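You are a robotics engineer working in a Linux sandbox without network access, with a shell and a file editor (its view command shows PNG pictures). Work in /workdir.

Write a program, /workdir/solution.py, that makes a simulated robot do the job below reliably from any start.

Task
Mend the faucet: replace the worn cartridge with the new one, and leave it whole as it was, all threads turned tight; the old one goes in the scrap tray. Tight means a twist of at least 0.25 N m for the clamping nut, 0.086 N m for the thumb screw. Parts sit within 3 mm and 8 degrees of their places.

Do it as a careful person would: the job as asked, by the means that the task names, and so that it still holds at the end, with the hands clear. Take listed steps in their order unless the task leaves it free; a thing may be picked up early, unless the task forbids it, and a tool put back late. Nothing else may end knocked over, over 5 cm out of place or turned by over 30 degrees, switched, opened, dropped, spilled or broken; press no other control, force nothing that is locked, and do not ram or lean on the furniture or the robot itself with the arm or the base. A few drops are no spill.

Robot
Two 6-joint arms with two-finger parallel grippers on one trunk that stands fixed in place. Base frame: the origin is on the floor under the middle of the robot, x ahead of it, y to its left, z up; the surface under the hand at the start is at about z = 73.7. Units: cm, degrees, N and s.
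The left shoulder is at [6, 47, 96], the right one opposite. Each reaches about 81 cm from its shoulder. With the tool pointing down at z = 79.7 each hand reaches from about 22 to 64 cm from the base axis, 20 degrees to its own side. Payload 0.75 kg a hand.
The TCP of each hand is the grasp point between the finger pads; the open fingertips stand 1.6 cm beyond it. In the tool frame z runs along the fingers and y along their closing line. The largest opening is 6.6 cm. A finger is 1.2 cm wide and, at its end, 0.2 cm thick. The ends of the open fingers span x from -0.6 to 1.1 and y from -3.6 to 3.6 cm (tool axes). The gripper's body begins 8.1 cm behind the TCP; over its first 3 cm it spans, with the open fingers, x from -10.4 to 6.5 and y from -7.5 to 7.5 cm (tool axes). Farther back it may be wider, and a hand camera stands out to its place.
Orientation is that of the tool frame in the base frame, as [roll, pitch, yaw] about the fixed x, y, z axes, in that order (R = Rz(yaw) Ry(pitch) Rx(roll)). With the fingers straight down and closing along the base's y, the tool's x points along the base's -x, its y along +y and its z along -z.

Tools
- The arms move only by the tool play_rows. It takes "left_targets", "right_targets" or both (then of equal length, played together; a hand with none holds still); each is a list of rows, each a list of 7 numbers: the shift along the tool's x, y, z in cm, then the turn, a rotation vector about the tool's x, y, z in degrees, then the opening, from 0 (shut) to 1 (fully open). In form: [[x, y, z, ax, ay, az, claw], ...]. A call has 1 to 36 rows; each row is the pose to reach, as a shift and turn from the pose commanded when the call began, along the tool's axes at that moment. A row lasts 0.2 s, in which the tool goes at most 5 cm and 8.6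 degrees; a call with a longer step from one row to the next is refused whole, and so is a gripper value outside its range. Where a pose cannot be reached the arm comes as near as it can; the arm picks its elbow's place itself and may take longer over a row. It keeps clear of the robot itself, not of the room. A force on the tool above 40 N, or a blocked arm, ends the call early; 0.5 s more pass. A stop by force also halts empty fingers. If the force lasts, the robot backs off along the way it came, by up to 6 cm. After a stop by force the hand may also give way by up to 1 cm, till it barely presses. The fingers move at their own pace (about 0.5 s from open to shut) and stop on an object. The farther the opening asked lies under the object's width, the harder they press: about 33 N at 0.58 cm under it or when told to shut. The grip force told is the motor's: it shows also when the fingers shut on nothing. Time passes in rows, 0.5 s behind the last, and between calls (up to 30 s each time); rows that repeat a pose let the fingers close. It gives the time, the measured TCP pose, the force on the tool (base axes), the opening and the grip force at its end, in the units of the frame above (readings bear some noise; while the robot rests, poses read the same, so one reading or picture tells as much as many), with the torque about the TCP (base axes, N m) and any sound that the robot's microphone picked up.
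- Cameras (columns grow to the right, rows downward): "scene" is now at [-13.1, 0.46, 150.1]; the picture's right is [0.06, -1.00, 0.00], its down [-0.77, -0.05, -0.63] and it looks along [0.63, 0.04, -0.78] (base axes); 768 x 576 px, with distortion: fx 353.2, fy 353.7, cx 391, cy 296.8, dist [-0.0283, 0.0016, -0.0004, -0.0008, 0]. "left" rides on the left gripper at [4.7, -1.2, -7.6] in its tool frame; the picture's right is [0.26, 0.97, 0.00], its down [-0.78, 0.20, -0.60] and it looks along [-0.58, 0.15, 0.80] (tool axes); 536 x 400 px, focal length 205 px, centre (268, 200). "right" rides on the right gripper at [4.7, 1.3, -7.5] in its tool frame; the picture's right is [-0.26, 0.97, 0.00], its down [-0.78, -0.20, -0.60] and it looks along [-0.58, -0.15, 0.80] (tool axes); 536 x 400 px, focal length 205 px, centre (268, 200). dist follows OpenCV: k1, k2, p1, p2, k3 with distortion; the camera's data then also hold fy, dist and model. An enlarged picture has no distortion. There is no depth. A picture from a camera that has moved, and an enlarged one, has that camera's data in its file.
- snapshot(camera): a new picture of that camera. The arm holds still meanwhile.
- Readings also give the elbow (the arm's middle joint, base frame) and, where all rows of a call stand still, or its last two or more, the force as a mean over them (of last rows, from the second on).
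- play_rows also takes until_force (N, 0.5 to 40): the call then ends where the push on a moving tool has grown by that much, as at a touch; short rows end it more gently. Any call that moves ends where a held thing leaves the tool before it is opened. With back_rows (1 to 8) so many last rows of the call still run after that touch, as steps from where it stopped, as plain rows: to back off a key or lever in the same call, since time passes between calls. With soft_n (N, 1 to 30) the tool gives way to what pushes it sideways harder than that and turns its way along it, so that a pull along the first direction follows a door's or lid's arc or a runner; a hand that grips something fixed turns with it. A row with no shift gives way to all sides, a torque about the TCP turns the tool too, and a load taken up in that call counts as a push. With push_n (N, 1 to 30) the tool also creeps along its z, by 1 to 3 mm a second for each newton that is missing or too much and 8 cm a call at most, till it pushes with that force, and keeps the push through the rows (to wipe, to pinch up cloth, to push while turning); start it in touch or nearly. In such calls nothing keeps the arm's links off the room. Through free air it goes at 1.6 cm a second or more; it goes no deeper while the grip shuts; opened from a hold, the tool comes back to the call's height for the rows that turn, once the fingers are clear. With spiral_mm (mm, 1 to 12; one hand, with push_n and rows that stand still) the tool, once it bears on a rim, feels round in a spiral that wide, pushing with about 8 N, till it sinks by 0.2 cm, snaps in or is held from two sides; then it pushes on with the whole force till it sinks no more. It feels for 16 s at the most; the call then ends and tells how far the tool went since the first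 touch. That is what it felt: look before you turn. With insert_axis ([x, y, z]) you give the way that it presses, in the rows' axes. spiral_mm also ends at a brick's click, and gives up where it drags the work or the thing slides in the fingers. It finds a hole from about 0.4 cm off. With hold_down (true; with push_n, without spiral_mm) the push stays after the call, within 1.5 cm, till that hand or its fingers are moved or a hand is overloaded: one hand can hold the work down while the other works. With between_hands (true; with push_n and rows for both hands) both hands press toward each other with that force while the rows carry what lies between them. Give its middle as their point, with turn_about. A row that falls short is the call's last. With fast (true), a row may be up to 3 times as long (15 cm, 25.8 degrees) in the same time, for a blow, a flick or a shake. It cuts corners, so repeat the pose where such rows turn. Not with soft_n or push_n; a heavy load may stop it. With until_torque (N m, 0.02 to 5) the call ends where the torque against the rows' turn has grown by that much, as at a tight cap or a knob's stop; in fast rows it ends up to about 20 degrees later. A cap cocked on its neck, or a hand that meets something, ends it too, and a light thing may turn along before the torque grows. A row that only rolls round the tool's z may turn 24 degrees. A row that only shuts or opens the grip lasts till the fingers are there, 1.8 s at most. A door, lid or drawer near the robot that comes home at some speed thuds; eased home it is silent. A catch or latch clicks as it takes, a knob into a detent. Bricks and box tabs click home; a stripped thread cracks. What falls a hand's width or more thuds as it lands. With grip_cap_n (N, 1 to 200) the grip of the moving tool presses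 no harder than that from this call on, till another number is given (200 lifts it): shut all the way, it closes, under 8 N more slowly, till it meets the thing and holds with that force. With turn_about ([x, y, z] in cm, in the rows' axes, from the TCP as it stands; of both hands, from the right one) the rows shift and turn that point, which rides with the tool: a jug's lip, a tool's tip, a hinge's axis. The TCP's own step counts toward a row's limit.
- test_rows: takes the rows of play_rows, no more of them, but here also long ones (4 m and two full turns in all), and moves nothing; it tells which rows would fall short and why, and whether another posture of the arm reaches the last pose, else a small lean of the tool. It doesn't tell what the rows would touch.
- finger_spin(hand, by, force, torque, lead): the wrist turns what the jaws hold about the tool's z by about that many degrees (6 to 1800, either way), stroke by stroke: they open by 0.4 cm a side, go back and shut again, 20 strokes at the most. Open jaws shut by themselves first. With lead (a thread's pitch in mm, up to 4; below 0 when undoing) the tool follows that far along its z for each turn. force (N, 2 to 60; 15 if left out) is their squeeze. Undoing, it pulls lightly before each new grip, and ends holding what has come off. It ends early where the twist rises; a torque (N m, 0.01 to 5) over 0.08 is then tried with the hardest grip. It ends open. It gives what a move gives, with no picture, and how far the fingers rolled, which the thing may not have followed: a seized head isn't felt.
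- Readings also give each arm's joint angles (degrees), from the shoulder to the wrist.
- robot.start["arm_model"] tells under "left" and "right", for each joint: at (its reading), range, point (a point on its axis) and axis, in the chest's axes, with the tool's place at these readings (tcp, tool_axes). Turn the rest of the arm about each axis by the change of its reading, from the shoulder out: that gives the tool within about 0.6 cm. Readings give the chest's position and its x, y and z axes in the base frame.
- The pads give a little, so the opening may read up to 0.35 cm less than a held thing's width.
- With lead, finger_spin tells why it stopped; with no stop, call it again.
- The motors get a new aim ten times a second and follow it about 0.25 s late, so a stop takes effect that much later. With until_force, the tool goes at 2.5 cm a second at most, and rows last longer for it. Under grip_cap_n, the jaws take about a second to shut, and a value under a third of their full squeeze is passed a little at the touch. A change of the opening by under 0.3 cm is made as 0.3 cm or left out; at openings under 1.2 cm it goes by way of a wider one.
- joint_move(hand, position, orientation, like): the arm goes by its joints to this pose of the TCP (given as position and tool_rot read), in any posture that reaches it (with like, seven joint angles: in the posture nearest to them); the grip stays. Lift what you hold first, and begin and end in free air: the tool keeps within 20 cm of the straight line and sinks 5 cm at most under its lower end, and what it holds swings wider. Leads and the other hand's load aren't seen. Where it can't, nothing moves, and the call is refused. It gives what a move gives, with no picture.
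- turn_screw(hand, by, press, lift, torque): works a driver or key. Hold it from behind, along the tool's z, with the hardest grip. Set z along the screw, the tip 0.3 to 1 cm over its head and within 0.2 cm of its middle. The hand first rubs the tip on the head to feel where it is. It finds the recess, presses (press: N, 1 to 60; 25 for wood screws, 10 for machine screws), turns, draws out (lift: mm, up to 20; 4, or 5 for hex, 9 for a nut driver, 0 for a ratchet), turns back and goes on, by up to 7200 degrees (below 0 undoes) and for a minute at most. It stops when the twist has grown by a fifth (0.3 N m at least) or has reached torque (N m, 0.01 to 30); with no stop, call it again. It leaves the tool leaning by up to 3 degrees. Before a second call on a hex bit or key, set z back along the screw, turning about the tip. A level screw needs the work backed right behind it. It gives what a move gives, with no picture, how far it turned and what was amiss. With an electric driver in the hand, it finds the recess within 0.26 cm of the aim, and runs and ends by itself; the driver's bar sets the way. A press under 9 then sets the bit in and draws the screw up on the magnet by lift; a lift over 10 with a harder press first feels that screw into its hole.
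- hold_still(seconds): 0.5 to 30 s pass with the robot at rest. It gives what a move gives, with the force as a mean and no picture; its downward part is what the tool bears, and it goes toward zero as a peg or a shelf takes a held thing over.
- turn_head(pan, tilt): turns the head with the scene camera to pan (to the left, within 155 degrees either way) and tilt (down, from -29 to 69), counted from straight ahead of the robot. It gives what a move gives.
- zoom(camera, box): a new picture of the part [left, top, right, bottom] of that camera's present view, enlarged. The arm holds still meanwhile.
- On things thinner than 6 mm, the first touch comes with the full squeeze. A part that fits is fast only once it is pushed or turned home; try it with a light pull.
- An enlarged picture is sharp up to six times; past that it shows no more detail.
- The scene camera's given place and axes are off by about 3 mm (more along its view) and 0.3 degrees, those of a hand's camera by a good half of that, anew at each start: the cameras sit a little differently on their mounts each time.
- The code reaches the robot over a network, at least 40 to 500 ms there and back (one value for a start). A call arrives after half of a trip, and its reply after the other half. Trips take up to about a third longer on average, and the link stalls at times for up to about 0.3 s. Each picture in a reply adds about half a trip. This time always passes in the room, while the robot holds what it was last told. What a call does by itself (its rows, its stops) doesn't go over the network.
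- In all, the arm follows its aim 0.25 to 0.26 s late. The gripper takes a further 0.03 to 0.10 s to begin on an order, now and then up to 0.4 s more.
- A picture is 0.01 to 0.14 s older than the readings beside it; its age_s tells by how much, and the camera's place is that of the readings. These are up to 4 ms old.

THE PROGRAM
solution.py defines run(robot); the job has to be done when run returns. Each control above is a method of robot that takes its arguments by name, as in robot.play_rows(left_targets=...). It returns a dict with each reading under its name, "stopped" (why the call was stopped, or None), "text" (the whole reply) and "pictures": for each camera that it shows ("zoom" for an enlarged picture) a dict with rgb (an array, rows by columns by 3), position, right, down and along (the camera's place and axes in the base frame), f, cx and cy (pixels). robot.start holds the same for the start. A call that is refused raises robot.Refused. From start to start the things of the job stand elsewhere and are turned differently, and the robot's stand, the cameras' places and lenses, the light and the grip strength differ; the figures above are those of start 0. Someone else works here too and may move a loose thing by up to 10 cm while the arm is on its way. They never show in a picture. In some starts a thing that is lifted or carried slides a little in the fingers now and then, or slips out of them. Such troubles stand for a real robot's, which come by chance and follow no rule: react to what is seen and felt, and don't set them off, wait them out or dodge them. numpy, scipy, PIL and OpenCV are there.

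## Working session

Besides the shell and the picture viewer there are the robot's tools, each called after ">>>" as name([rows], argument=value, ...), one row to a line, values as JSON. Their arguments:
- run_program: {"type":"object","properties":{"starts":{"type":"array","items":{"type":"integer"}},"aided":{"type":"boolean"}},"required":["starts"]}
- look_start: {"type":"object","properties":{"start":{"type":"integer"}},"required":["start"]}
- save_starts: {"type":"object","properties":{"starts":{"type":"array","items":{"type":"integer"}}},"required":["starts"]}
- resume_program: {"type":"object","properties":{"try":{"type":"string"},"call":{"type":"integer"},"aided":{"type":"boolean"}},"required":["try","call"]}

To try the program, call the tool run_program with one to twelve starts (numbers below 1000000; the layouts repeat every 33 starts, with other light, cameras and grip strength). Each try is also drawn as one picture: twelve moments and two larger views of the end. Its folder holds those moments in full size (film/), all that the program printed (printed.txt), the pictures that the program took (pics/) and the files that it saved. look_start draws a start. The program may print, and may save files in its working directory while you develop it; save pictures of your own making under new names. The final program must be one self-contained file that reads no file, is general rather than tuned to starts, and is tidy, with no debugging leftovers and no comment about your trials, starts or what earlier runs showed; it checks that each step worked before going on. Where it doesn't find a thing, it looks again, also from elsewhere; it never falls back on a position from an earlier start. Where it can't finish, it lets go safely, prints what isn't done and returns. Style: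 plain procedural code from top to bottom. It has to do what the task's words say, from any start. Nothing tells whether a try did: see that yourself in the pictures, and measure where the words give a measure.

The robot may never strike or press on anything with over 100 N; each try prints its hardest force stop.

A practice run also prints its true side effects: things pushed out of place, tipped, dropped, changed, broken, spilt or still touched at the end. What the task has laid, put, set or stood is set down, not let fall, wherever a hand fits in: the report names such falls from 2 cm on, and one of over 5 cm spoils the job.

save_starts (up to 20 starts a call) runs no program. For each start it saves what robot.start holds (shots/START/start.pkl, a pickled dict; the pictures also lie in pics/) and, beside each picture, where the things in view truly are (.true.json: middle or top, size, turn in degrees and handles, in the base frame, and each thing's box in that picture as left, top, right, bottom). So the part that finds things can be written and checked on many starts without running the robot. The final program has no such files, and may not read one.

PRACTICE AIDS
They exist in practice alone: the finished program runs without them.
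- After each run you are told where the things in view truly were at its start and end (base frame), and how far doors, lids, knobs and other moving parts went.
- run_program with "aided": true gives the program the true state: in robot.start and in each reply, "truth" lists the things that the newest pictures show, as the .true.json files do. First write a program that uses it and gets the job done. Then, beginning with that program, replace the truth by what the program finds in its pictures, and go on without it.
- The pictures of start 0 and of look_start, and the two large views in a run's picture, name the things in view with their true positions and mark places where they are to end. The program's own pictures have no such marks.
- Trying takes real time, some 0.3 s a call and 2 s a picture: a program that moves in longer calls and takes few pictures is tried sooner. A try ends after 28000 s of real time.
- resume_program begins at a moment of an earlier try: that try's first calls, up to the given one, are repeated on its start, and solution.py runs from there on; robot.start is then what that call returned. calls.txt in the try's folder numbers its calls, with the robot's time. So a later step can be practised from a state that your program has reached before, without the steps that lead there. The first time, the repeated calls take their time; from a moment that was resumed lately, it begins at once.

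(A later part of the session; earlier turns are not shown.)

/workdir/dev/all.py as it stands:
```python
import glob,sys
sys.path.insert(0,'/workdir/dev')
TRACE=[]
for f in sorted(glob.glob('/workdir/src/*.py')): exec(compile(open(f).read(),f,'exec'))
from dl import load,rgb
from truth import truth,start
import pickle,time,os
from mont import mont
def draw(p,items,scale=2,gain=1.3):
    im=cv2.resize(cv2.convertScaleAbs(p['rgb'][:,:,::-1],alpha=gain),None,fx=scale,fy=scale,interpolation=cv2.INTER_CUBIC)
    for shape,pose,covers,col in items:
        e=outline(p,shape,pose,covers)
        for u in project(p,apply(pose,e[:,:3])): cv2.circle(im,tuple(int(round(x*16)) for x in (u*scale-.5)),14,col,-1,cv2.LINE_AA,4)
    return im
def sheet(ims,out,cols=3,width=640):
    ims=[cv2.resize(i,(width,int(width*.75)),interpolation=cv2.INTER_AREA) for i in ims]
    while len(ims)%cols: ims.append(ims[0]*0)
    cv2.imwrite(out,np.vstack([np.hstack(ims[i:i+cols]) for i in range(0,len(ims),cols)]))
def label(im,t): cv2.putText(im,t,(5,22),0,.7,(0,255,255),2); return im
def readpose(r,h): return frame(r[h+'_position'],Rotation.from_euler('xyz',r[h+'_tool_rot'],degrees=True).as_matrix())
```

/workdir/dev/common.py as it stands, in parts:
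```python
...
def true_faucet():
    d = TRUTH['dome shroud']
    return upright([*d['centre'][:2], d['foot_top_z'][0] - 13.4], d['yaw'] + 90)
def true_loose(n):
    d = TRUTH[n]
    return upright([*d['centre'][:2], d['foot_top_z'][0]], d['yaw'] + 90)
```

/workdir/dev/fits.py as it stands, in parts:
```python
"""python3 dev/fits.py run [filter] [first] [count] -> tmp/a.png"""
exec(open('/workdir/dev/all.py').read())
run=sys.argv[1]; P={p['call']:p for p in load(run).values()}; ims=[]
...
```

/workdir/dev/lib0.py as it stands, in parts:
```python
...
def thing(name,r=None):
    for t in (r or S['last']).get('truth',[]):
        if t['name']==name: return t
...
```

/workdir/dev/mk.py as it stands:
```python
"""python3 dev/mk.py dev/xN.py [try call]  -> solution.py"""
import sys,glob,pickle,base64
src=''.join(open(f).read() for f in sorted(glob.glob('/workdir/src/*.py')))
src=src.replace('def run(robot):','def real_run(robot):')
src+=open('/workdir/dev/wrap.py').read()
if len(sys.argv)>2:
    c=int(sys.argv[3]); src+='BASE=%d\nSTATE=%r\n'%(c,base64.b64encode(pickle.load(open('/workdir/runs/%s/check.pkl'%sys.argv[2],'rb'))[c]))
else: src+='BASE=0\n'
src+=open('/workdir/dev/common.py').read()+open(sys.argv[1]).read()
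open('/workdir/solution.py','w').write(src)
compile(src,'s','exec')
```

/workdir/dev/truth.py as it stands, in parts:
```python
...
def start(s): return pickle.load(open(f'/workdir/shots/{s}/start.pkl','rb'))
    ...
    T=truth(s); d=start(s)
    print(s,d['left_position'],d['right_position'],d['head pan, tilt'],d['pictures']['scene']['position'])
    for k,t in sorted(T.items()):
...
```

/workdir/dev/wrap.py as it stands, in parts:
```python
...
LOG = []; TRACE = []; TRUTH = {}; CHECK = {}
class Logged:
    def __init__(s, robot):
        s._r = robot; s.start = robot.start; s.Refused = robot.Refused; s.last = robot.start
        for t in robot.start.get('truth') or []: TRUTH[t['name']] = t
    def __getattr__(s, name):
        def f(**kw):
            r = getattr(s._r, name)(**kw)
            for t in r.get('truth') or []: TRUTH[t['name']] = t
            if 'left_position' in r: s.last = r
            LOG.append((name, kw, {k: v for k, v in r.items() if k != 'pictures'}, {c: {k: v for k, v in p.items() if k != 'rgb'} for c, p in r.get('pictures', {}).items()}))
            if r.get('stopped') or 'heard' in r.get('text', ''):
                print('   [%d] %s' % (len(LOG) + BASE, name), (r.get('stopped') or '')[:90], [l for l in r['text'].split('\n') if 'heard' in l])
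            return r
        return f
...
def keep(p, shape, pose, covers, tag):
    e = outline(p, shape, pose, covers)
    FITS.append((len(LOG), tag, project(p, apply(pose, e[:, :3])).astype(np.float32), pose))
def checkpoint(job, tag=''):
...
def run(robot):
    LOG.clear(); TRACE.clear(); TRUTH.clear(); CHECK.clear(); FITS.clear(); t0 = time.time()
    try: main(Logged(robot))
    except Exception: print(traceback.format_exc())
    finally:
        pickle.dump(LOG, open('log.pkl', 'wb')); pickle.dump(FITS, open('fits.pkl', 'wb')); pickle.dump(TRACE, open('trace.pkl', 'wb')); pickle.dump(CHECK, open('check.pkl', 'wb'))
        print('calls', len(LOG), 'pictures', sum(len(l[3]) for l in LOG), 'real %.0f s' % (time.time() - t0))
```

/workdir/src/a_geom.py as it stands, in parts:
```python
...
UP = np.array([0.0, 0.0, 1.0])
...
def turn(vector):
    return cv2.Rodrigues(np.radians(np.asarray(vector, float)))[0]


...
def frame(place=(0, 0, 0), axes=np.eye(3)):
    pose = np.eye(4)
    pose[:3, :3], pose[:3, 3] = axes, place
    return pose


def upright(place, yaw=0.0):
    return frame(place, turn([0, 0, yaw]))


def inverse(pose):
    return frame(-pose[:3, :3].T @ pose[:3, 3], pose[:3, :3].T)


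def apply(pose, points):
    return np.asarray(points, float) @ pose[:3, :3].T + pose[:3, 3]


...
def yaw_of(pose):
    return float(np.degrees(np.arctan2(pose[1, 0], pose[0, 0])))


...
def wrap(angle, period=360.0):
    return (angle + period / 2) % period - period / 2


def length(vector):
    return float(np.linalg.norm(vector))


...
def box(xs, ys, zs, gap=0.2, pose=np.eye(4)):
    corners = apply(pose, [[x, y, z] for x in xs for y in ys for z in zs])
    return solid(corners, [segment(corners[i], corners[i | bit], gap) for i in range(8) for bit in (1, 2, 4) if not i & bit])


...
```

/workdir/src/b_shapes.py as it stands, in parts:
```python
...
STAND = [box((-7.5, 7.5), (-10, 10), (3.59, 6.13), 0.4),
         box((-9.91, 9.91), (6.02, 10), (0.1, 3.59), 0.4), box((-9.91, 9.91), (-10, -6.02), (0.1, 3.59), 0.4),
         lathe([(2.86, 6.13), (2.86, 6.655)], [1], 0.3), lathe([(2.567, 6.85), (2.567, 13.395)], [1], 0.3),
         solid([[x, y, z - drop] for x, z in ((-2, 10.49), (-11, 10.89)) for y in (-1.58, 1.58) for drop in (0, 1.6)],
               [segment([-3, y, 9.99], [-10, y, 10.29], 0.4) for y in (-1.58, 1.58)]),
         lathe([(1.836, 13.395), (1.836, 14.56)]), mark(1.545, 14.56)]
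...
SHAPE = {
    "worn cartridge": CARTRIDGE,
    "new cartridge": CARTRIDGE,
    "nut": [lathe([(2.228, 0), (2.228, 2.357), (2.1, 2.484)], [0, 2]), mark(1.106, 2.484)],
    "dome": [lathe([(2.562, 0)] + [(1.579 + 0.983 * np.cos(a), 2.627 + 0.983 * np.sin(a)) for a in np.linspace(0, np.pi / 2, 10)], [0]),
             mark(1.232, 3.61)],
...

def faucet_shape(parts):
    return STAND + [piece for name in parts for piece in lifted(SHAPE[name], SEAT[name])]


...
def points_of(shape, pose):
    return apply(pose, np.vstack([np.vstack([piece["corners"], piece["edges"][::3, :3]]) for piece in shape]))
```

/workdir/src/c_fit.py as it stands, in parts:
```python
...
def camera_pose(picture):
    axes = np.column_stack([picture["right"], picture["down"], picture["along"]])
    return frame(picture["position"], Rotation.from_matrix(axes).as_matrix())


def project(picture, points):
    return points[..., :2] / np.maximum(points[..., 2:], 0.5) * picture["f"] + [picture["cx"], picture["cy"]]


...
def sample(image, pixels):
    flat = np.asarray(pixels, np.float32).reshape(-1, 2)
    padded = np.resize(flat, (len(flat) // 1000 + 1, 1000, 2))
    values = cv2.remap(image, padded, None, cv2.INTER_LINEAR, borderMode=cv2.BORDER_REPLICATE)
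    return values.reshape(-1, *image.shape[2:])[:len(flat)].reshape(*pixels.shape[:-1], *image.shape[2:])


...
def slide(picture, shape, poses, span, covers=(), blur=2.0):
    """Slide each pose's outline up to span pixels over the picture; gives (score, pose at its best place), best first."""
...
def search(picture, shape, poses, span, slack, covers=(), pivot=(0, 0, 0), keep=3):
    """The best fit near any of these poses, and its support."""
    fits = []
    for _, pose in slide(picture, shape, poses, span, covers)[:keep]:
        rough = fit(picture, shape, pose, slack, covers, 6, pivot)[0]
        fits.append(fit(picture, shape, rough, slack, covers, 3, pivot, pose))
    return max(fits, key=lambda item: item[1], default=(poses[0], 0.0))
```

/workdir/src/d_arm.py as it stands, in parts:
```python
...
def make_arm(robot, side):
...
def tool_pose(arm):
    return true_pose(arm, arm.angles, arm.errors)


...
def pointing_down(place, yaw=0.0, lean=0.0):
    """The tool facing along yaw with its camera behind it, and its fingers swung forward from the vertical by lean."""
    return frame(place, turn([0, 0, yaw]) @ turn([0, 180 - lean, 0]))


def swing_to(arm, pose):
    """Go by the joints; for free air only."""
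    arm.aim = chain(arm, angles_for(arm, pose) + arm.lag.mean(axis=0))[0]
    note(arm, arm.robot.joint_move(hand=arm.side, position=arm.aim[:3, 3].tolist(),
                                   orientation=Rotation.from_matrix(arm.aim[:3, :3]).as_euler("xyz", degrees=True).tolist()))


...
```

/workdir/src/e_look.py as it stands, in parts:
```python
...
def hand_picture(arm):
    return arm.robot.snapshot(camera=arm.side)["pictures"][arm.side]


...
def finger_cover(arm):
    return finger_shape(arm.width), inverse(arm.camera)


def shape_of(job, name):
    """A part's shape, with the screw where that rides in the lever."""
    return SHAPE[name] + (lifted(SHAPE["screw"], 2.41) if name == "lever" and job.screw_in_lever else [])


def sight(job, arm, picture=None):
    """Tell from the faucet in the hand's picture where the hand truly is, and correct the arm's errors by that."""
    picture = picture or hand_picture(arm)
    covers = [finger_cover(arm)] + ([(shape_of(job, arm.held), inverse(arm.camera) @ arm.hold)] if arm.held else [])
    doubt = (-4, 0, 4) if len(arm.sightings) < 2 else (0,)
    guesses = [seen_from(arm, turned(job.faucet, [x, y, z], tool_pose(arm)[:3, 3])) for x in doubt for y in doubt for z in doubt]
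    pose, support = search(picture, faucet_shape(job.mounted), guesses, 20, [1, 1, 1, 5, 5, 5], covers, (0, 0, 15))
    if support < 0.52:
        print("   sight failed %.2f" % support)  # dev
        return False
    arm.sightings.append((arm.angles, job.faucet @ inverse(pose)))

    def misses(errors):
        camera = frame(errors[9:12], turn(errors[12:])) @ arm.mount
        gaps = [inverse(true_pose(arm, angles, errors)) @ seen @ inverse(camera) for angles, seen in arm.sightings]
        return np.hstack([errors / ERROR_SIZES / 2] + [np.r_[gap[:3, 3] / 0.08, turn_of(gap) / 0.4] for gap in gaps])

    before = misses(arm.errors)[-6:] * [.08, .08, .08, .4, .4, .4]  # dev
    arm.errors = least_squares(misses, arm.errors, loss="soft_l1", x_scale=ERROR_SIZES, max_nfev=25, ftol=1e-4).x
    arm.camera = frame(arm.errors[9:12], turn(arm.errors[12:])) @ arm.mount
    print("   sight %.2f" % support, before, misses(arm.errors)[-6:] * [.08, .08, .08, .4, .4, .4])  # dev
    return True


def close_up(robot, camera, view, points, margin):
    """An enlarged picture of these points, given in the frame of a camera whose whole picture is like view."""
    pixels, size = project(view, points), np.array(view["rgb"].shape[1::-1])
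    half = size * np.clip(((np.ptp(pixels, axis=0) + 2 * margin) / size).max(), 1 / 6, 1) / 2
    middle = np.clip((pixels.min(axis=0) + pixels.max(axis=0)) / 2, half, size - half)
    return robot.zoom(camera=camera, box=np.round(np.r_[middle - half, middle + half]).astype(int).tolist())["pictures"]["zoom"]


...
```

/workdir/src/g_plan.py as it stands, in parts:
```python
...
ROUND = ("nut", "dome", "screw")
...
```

```bash
cd /workdir && python3 - <<'E'
exec(open('/workdir/dev/all.py').read())
Z=np.array([[*start(s)['left_position'],*start(s)['right_position'],*start(s)['head pan, tilt'],*start(s)['pictures']['scene']['position']] for s in os.listdir('shots')]); print(Z.min(0),Z.max(0))
s=open('dev/wrap.py').read()
s=s.replace("class Logged:","""import builtins
OUT = []
def print(*a): OUT.append(' '.join(str(x) for x in a))
def tell(*a): print(*a); builtins.print(*a)
class Logged:""").replace("print(traceback.format_exc())","tell(traceback.format_exc()[-900:])").replace("        print('calls'","        open('dev.txt', 'w').write('\\n'.join(OUT) + '\\n')\n        tell('calls'").replace("LOG.clear();","LOG.clear(); OUT.clear();")
open('dev/wrap.py','w').write(s)
s=open('src/b_shapes.py').read()
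s=s.replace('''

def faucet_shape''','''
LYING = [(90, roll) for roll in (0, 40, 140, 180, 220, 320)]
RESTS = {"worn cartridge": [(0, 0), *LYING], "new cartridge": [(0, 0), *LYING],  # ways to rest: tipped about y, rolled about the axis
         "nut": [(0, 0), (90, 0), (180, 0)], "dome": [(0, 0), (90, 0), (180, 0)], "screw": [(90, 0), (180, 0)],
         "lever": [(0, 0), (-20, 0), (184, 0), (90, 97), (90, -97)]}
TRAY = [box((-6.5, 6.5), (-5, 5), (0, 0.4), 1), box((-6.5, 6.5), (-5, -4.7), (0, 2.8)), box((-6.5, 6.5), (4.7, 5), (0, 2.8)),
        box((-6.5, -6.2), (-5, 5), (0, 2.8)), box((6.2, 6.5), (-5, 5), (0, 2.8))]
PLINTH = [box((8, 19), (-60, 60), (80, 83))]  # the robot's own, in the base frame


def faucet_shape''',1).replace("19.66}\n\nLYING","19.66}\nLYING")
open('src/b_shapes.py','w').write(s)
E
cat > src/f_find.py <<'E'


# ---------------------------------------------------------------- finding things on the table

ROUGH_LEVEL = 73.7
CELL = 0.5
GRID = np.dstack([*np.meshgrid(np.arange(12, 80, CELL), np.arange(-70, 80, CELL), indexing="ij"), np.zeros((136, 300))])


def scene_view(job, pan):
    """A view is a picture with its camera's name and pose, and the whole picture that it was cut from."""
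    job.robot.turn_head(pan=pan, tilt=55)
    whole = job.robot.snapshot(camera="scene")["pictures"]["scene"]
    field = apply(upright(whole["position"] * [1, 1, 0], pan), [[x, y, ROUGH_LEVEL] for x in (35, 85) for y in (-50, 50)])
    picture = close_up(job.robot, "scene", whole, apply(inverse(camera_pose(whole)), field), 0)
    return SimpleNamespace(name="scene", picture=picture, camera=camera_pose(picture), whole=whole)


def hand_view(arm):
    picture = hand_picture(arm)
    return SimpleNamespace(name=arm.side, picture=picture, camera=tool_pose(arm) @ arm.camera, whole=picture)


def known_things(job):
    things = [(PLINTH, np.eye(4)), (faucet_shape(job.mounted), job.faucet), (TRAY, job.tray)]
    return [thing for thing in things if thing[1] is not None] + [(shape_of(job, name), pose) for name, pose in job.loose.items()]


def covers_in(job, view):
    covers = [(shape, inverse(view.camera) @ pose) for shape, pose in known_things(job)]
    return covers + (hand_covers(job, job.arms[view.name]) if view.name in job.arms else [])


def top_view(view, level, covers):
    """The log colour that the view shows at each cell of the grid on this level, and whether it sees that cell."""
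    rgb = np.asarray(view.picture["rgb"], np.float32)
    clear = np.pad(np.ones(np.array(rgb.shape[:2]) - 2, np.uint8), 1)
    for shape, pose in covers:
        for piece in shape:
            corners = apply(pose, np.vstack([piece["corners"], piece["edges"][:, :3]]))
            if (corners[:, 2] > 0).sum() > 2:
                cv2.fillConvexPoly(clear, cv2.convexHull(project(view.picture, corners[corners[:, 2] > 0]).astype(np.int32)), 0)
    points = apply(inverse(view.camera), GRID + UP * level)
    pixels = project(view.picture, points) - 0.5
    seen = (sample(cv2.erode(clear, np.ones((5, 5))), pixels) > 0) & (points[..., 2] > 3)
    return np.log(sample(cv2.GaussianBlur(rgb, (0, 0), 1.2), pixels) + 5), seen


def hues_against(colours, background):
    """Redness and blueness of each cell, against the usual hue of the background cells."""
    hues = colours[..., ::2] - colours[..., 1:2]
    return hues - np.median(hues[background], axis=0) if background.any() else hues * 0


def find_faucet(job, view):
    shape, back = faucet_shape(job.mounted), inverse(view.camera)
    facing = np.degrees(np.arctan2(view.camera[1, 2], view.camera[0, 2]))
    for yaws in (range(-60, 61, 8), range(68, 300, 8)):
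        poses = [back @ upright([x, y, ROUGH_LEVEL], facing + yaw) for x in (30, 43, 56) for y in range(-39, 60, 13) for yaw in yaws]
        for score, rough in slide(view.picture, STAND, poses, 48)[:3]:
            picture = close_up(job.robot, view.name, view.whole, points_of(shape, rough), 14)
            rough = view.camera @ rough
            guesses = [back @ upright(rough[:3, 3] + view.camera[:3, 2] * depth, yaw_of(rough) + a) for depth in (-3, 0, 3) for a in range(-8, 9, 2)]
            pose, support = search(picture, shape, guesses, 40, [3, 3, 3, 0.3, 0.3, 5], [(PLINTH, back)], (0, 0, 8))
            keep(picture, shape, pose, [], "faucet %.2f %.2f" % (score, support)); print("faucet %.2f %.2f" % (score, support))  # dev
            if support > 0.45:
                pose = view.camera @ pose
                return upright(apply(pose, UP * 8) - UP * 8, yaw_of(pose))
    return None


def map_table(job, view):
    """Note where the table is bare, and points on whatever else stands on it or behind it, such as the leaning leaflet."""
    level, covers = job.faucet[2, 3], covers_in(job, view)
    colours, seen = top_view(view, level, covers)
    near = seen & (np.linalg.norm(GRID[..., :2] - job.faucet[:2, 3], axis=2) < 28)
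    job.bare = ndimage.binary_opening(ndimage.median_filter(seen & (np.linalg.norm(hues_against(colours, near), axis=2) < 0.17), 3), iterations=2)
    other = ndimage.binary_opening(seen & ~job.bare, iterations=2).astype(np.float32)
    eye, filled, points = view.camera[:3, 3], other > 0, []
    for height in (2, 5, 8, 11, 14, 18, 22, 26):
        for place in (eye + (GRID - eye) * (eye[2] - level) / (eye[2] - level - height), GRID - [0.35 * (height - 2), 0, 0]):
            filled &= sample(other, ((place - GRID[0, 0]) / CELL)[..., 1::-1]) > 0.5
        points.append(GRID[filled & ~ndimage.binary_erosion(filled, border_value=1)][::2] + UP * (level + height))
    job.clutter = np.vstack(points)


def find_tray(job, view):
    colours, seen = top_view(view, job.faucet[2, 3] + 1.5, covers_in(job, view))
    hues = hues_against(colours, seen & job.bare)
    red = seen & (colours[..., 0] - colours[..., 1] > 0.7) & (colours[..., 1] - colours[..., 2] < 0.35)
    vote = red.astype(np.float32) - (seen & (np.linalg.norm(hues, axis=2) < 0.2))
    offsets = np.dstack(np.meshgrid(*[np.arange(-20, 21) * CELL] * 2, indexing="ij"))
    best = (-np.inf, None)
    for yaw in range(0, 180, 5):
        outside = (abs(offsets @ turn([0, 0, yaw])[:2, :2]) - [6.7, 5.2]).max(axis=2)
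        inner, border = (cv2.filter2D(vote, -1, mask.astype(np.float32)) * CELL ** 2 for mask in (outside < 0, abs(outside - 0.8) < 0.8))
        scores = np.where(inner > 25, inner - border, -np.inf)
        cell = np.unravel_index(scores.argmax(), scores.shape)
        best = max(best, (scores[cell], upright(GRID[cell] + UP * job.faucet[2, 3], yaw)), key=lambda item: item[0])
    print("tray %.0f" % best[0])  # dev
    return best[1] if best[0] > 45 else None


def odd_spots(job, view, name):
    """Places on the table, the stand and the tray where something small stands out."""
    spots, covers = [], covers_in(job, view)
    for pose, height, half in ((job.faucet, 0, None), (job.faucet, 6.13, (7.5, 10)), (job.tray, 0.4, (6.5, 5))):
        if pose is None:
            continue
        level = pose[2, 3] + height
        if half is None:
            colours, seen = top_view(view, level + 1.5, covers)
            hues = hues_against(colours, seen & job.bare)
            odd = np.linalg.norm(hues, axis=2) > 0.2
            seen &= ndimage.distance_transform_edt(~job.bare) * CELL < 8
        else:
            colours, seen = top_view(view, level + 1.0, [([piece for piece in shape if not any(piece is p for p in STAND[:3] + TRAY)], at) for shape, at in covers])
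            seen &= (abs(apply(inverse(pose), GRID)[..., :2]) < np.array(half) - 0.8).all(axis=2)
            hues = hues_against(colours, seen)
            odd = colours[..., 1] - (np.median(colours[seen][:, 1]) if seen.any() else 0) > 0.4
        mask = (seen & (hues[..., 1] > 0.3 if name == "new cartridge" else odd)).astype(np.float32)
        peaks = ndimage.gaussian_filter(mask, 2.2) - 1.3 * ndimage.gaussian_filter(mask, 7)
        spots += [(peaks[i, j], GRID[i, j] + UP * level) for i, j in np.argwhere((peaks == ndimage.maximum_filter(peaks, 9)) & (peaks > 0.07))]
    return spots


def resting_poses(name, place):
    """The poses in which a part can rest with its bulk over this place."""
    poses = []
    for tip, roll in RESTS[name]:
        for yaw in (0,) if name in ROUND and tip != 90 else range(0, 360, 15):
            pose = frame(axes=turn([0, 0, yaw]) @ turn([0, tip, 0]) @ turn([0, 0, roll]))
            poses.append(frame(place - [*apply(pose, UP * 1.5)[:2], points_of(SHAPE[name], pose)[:, 2].min()]) @ pose)
    return poses


def match_part(job, view, name, poses):
    back = inverse(view.camera)
    poses, covers = [back @ pose for pose in poses], covers_in(job, view)
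    picture = close_up(job.robot, view.name, view.whole, np.vstack([points_of(SHAPE[name], pose) for pose in poses]), 20)
    pose, support = search(picture, SHAPE[name], poses, 56, [1, 1, 1, 3, 3, 8], covers, (0, 0, 1.5), 6)
    keep(picture, SHAPE[name], pose, covers, "%s %.2f" % (name, support)); print("   match", name, "%.2f" % support, (view.camera @ pose)[:3, 3])  # dev
    return view.camera @ pose, support


def find_part(job, view, name, last_seen):
    spots = sorted(odd_spots(job, view, name), key=lambda spot: length((spot[1] - last_seen)[:2]) / 150 - spot[0])
    print("   spots", [(round(float(a), 2), b) for a, b in spots[:6]])  # dev
    for _, place in spots[:6]:
        pose, support = match_part(job, view, name, resting_poses(name, place))
        if support > 0.45:
            return pose
    return None
E
python3 - <<'E'
s=open('/workdir/src/e_look.py').read()
s=s.replace('''    covers = [finger_cover(arm)] + ([(shape_of(job, arm.held), inverse(arm.camera) @ arm.hold)] if arm.held else [])
''','''    covers = hand_covers(job, arm)
''').replace('''def sight(''','''def hand_covers(job, arm):
    return [finger_cover(arm)] + ([(shape_of(job, arm.held), inverse(arm.camera) @ arm.hold)] if arm.held else [])


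def sight(''')
open('/workdir/src/e_look.py','w').write(s)
E
cat > dev/x7.py <<'E'
def main(robot):
    L, R = make_arm(robot, 'left'), make_arm(robot, 'right')
    job = SimpleNamespace(robot=robot, arms={'left': L, 'right': R}, mounted=['worn cartridge', 'nut', 'dome', 'lever', 'screw'], loose={}, tray=None, faucet=None, screw_in_lever=True)
    swing_to(R, pointing_down([30, -47, 110])); swing_to(L, pointing_down([30, 47, 110]))
    t0 = time.time()
    view = scene_view(job, 10)
    job.faucet = F = find_faucet(job, view); T = true_faucet(); t1 = time.time()
    map_table(job, view)
    job.tray = find_tray(job, view)
    c = find_part(job, view, 'new cartridge', F[:3, 3]); W = T @ inverse(F)
    tell('faucet', (F - T)[:3, 3], '%.1f' % (yaw_of(F) - yaw_of(T)), 'tray', None if job.tray is None else (W @ job.tray)[:2, 3] - TRUTH['scrap tray']['centre'][:2],
         'cart', None if c is None else ((W @ c - true_loose('new cartridge'))[:3, 3], round(wrap(yaw_of(c) - yaw_of(true_loose('new cartridge'))))), '%.0f %.0f' % (t1 - t0, time.time() - t1))
    checkpoint(job)
E
python3 dev/mk.py dev/x7.py
```

```text
[ 25.79   7.6  106.27  25.54 -47.15 103.47 -27.1   39.9  -14.92  -3.56 148.4 ] [ 42.48  74.35 119.51  39.53  -0.92 115.69  28.7   65.   -12.19   3.38 151.65]
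```

>>> run_program(starts=[3,4,16,25,28,58], aided=true)

```text
start 3: the program ran to its end; ended at 13 s after 8 calls; force stops 0; side effects: none; picture: runs/024_start3/film.png
truly, at the start (base frame, cm): new cartridge middle [27.0, -1.5, 76.4], turned 69.0 degrees; faucet lever middle [36.6, 14.0, 91.9], turned -47.0 degrees; dome shroud middle [39.1, 16.3, 88.3], turned -47.0 degrees; thumb screw middle [39.1, 16.3, 92.9], turned -47.0 degrees; scrap top [59.3, -8.6, 73.5], turned 43.0 degrees; leaflet middle [64.6, 18.7, 86.4], turned -57.0 degrees
truly, at the end (base frame, cm): new cartridge middle [27.0, -1.5, 76.4], turned 69.0 degrees; faucet lever middle [36.6, 14.0, 91.9], turned -47.0 degrees; dome shroud middle [39.1, 16.3, 88.3], turned -47.0 degrees; thumb screw middle [39.1, 16.3, 92.9], turned -47.0 degrees; scrap top [59.3, -8.6, 73.5], turned 43.0 degrees
Traceback (most recent call last):
  File "solution.py", line 1014, in run
    try: main(Logged(robot))
         ~~~~^^^^^^^^^^^^^^^
  File "solution.py", line 1038, in main
    tell('faucet', (F - T)[:3, 3], '%.1f' % (yaw_of(F) - yaw_of(T)), 'tray', None if job.tray is None else (W @ job.tray)[:2, 3] - TRUTH['scrap tray']['centre'][:2],
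                                                                                                                                   ~~~~~^^^^^^^^^^^^^^
KeyError: 'scrap tray'

calls 8 pictures 5 real 15 s

start 4: the program ran to its end; ended at 11 s after 9 calls; force stops 0; side effects: none; picture: runs/024_start4/film.png
truly, at the start (base frame, cm): new cartridge middle [43.4, -14.9, 76.5], turned -100.0 degrees; faucet lever middle [43.8, 0.0, 92.0], turned -126.0 degrees; dome shroud middle [46.5, -2.0, 88.4], turned -126.0 degrees; thumb screw middle [46.5, -2.0, 93.0], turned -126.0 degrees; scrap top [28.3, -23.1, 73.6], turned -146.0 degrees; scrap tray middle [28.3, -23.1, 74.6], turned -146.0 degrees; leaflet middle [57.1, -21.5, 86.5], turned -125.0 degrees
truly, at the end (base frame, cm): new cartridge middle [43.4, -14.9, 76.5], turned -100.0 degrees; faucet lever middle [43.8, 0.0, 92.0], turned -126.0 degrees; dome shroud middle [46.5, -2.0, 88.4], turned -126.0 degrees; thumb screw middle [46.5, -2.0, 93.0], turned -126.0 degrees; scrap top [28.3, -23.1, 73.6], turned -146.0 degrees; scrap tray middle [28.3, -23.1, 74.6], turned -146.0 degrees
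faucet [ 0.37 -0.03 -0.28] 0.0 tray [ 0.82 -0.37] cart (array([ 0.47, -0.18, -0.23]), -180) 14 4
calls 9 pictures 6 real 19 s

start 16: the program ran to its end; ended at 9 s after 8 calls; force stops 0; side effects: none; picture: runs/024_start16/film.png
truly, at the start (base frame, cm): new cartridge middle [31.7, 16.3, 76.9], turned 18.0 degrees; faucet lever middle [42.5, 16.4, 92.4], turned -101.0 degrees; dome shroud middle [45.8, 15.7, 88.8], turned -101.0 degrees; thumb screw middle [45.8, 15.7, 93.3], turned -101.0 degrees; scrap top [46.5, -4.7, 74.0], turned -77.0 degrees; drilled block middle [34.9, 38.3, 74.7], turned -101.0 degrees; scrap tray middle [46.5, -4.7, 75.0], turned -77.0 degrees
truly, at the end (base frame, cm): new cartridge middle [31.7, 16.3, 76.9], turned 18.0 degrees; faucet lever middle [42.5, 16.4, 92.4], turned -101.0 degrees; dome shroud middle [45.8, 15.7, 88.8], turned -101.0 degrees; thumb screw middle [45.8, 15.7, 93.3], turned -101.0 degrees; scrap top [46.5, -4.7, 74.0], turned -77.0 degrees; drilled block middle [34.9, 38.3, 74.7], turned -101.0 degrees; dehumidifier switch middle [41.2, -45.6, 72.8], turned to -0.0 degrees (shut 0.0, open 50.0); humidity dial middle [37.3, -68.2, 72.6], turned to 0.0 degrees (shut 0.0, open 180.0)
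truly, parts that move: dehumidifier switch turns from 0 (shut) to 50 (open) degrees: -0 at the start, -0 to -0 on the way, -0 at the end; humidity dial turns from 0 (shut) to 180 (open) degrees: 0 at the start, 0 to 0 on the way, 0 at the end
faucet [-0.7   0.07  0.49] -0.2 tray [0.26 1.63] cart (array([-0.13, -0.06,  0.47]), 1) 9 3
calls 8 pictures 5 real 14 s

start 25: the program ran to its end; ended at 14 s after 10 calls; force stops 0; side effects: none; picture: runs/024_start25/film.png
truly, at the start (base frame, cm): new cartridge middle [22.5, 9.4, 76.8], turned -124.0 degrees; faucet lever middle [36.2, 16.9, 92.3], turned -91.0 degrees; dome shroud middle [39.6, 16.8, 88.7], turned -91.0 degrees; thumb screw middle [39.6, 16.8, 93.3], turned -91.0 degrees; scrap top [37.1, -15.1, 73.9], turned -1.0 degrees; scrap tray middle [37.1, -15.1, 74.9], turned -1.0 degrees; drilled block middle [24.9, 37.1, 74.6], turned -91.0 degrees; leaflet middle [63.4, -4.2, 86.8], turned -90.0 degrees
truly, at the end (base frame, cm): new cartridge middle [22.5, 9.4, 76.8], turned -124.0 degrees; faucet lever middle [36.2, 16.9, 92.3], turned -91.0 degrees; dome shroud middle [39.6, 16.8, 88.7], turned -91.0 degrees; thumb screw middle [39.6, 16.8, 93.3], turned -91.0 degrees; scrap top [37.1, -15.1, 73.9], turned -1.0 degrees; drilled block middle [24.9, 37.1, 74.6], turned -91.0 degrees; dehumidifier switch middle [46.0, -44.3, 72.8], turned to -0.0 degrees (shut 0.0, open 50.0)
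truly, parts that move: dehumidifier switch turns from 0 (shut) to 50 (open) degrees: -0 at the start, -0 to -0 on the way, -0 at the end
faucet [-0.51 -0.2  -0.24] 0.3 tray [ 0.26 -0.19] cart None 13 7
calls 10 pictures 7 real 22 s

start 28: the program ran to its end; ended at 8 s after 7 calls; force stops 0; side effects: none; picture: runs/024_start28/film.png
truly, at the start (base frame, cm): new cartridge middle [28.8, 14.8, 77.7], turned -137.0 degrees; faucet lever middle [33.8, 29.0, 93.2], turned -84.0 degrees; dome shroud middle [37.1, 29.4, 89.6], turned -84.0 degrees; thumb screw middle [37.1, 29.4, 94.2], turned -84.0 degrees; scrap top [41.7, 9.7, 74.8], turned -112.0 degrees
truly, at the end (base frame, cm): new cartridge middle [28.8, 14.8, 77.7], turned -137.0 degrees; faucet lever middle [33.8, 29.0, 93.2], turned -84.0 degrees; dome shroud middle [37.1, 29.4, 89.6], turned -84.0 degrees; thumb screw middle [37.1, 29.4, 94.2], turned -84.0 degrees; scrap top [41.7, 9.7, 74.8], turned -112.0 degrees; drilled block middle [20.2, 47.8, 75.5], turned -84.0 degrees; humidity dial middle [53.3, -53.5, 73.5], turned to 0.0 degrees (shut 0.0, open 180.0)
truly, parts that move: humidity dial turns from 0 (shut) to 180 (open) degrees: 0 at the start, 0 to 0 on the way, 0 at the end
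Traceback (most recent call last):
  File "solution.py", line 1014, in run
    try: main(Logged(robot))
         ~~~~^^^^^^^^^^^^^^^
  File "solution.py", line 1038, in main
    tell('faucet', (F - T)[:3, 3], '%.1f' % (yaw_of(F) - yaw_of(T)), 'tray', None if job.tray is None else (W @ job.tray)[:2, 3] - TRUTH['scrap tray']['centre'][:2],
                                                                                                                                   ~~~~~^^^^^^^^^^^^^^
KeyError: 'scrap tray'

calls 7 pictures 4 real 12 s

start 58: the program ran to its end; ended at 10 s after 7 calls; force stops 0; side effects: none; picture: runs/024_start58/film.png
truly, at the start (base frame, cm): new cartridge middle [36.9, 4.7, 76.9], turned -169.0 degrees; faucet lever middle [51.9, 0.2, 92.4], turned -136.0 degrees; dome shroud middle [54.2, -2.2, 88.8], turned -136.0 degrees; thumb screw middle [54.2, -2.2, 93.4], turned -136.0 degrees; scrap top [29.9, -23.0, 74.0], turned -46.0 degrees; scrap tray middle [29.9, -23.0, 75.0], turned -46.0 degrees; leaflet middle [56.2, -33.9, 86.9], turned -135.0 degrees
truly, at the end (base frame, cm): new cartridge middle [36.9, 4.7, 76.9], turned -169.0 degrees; faucet lever middle [51.9, 0.2, 92.4], turned -136.0 degrees; dome shroud middle [54.2, -2.2, 88.8], turned -136.0 degrees; thumb screw middle [54.2, -2.2, 93.4], turned -136.0 degrees; scrap top [29.9, -23.0, 74.0], turned -46.0 degrees; leaflet middle [56.2, -33.9, 86.9], turned -135.0 degrees; scrap tray middle [29.9, -23.0, 75.0], turned -46.0 degrees
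faucet [-0.09  0.08 -0.38] 0.5 tray [ 0.51 -0.37] cart (array([ 0.09, -0.02,  0.1 ]), -180) 9 3
calls 7 pictures 4 real 14 s
```

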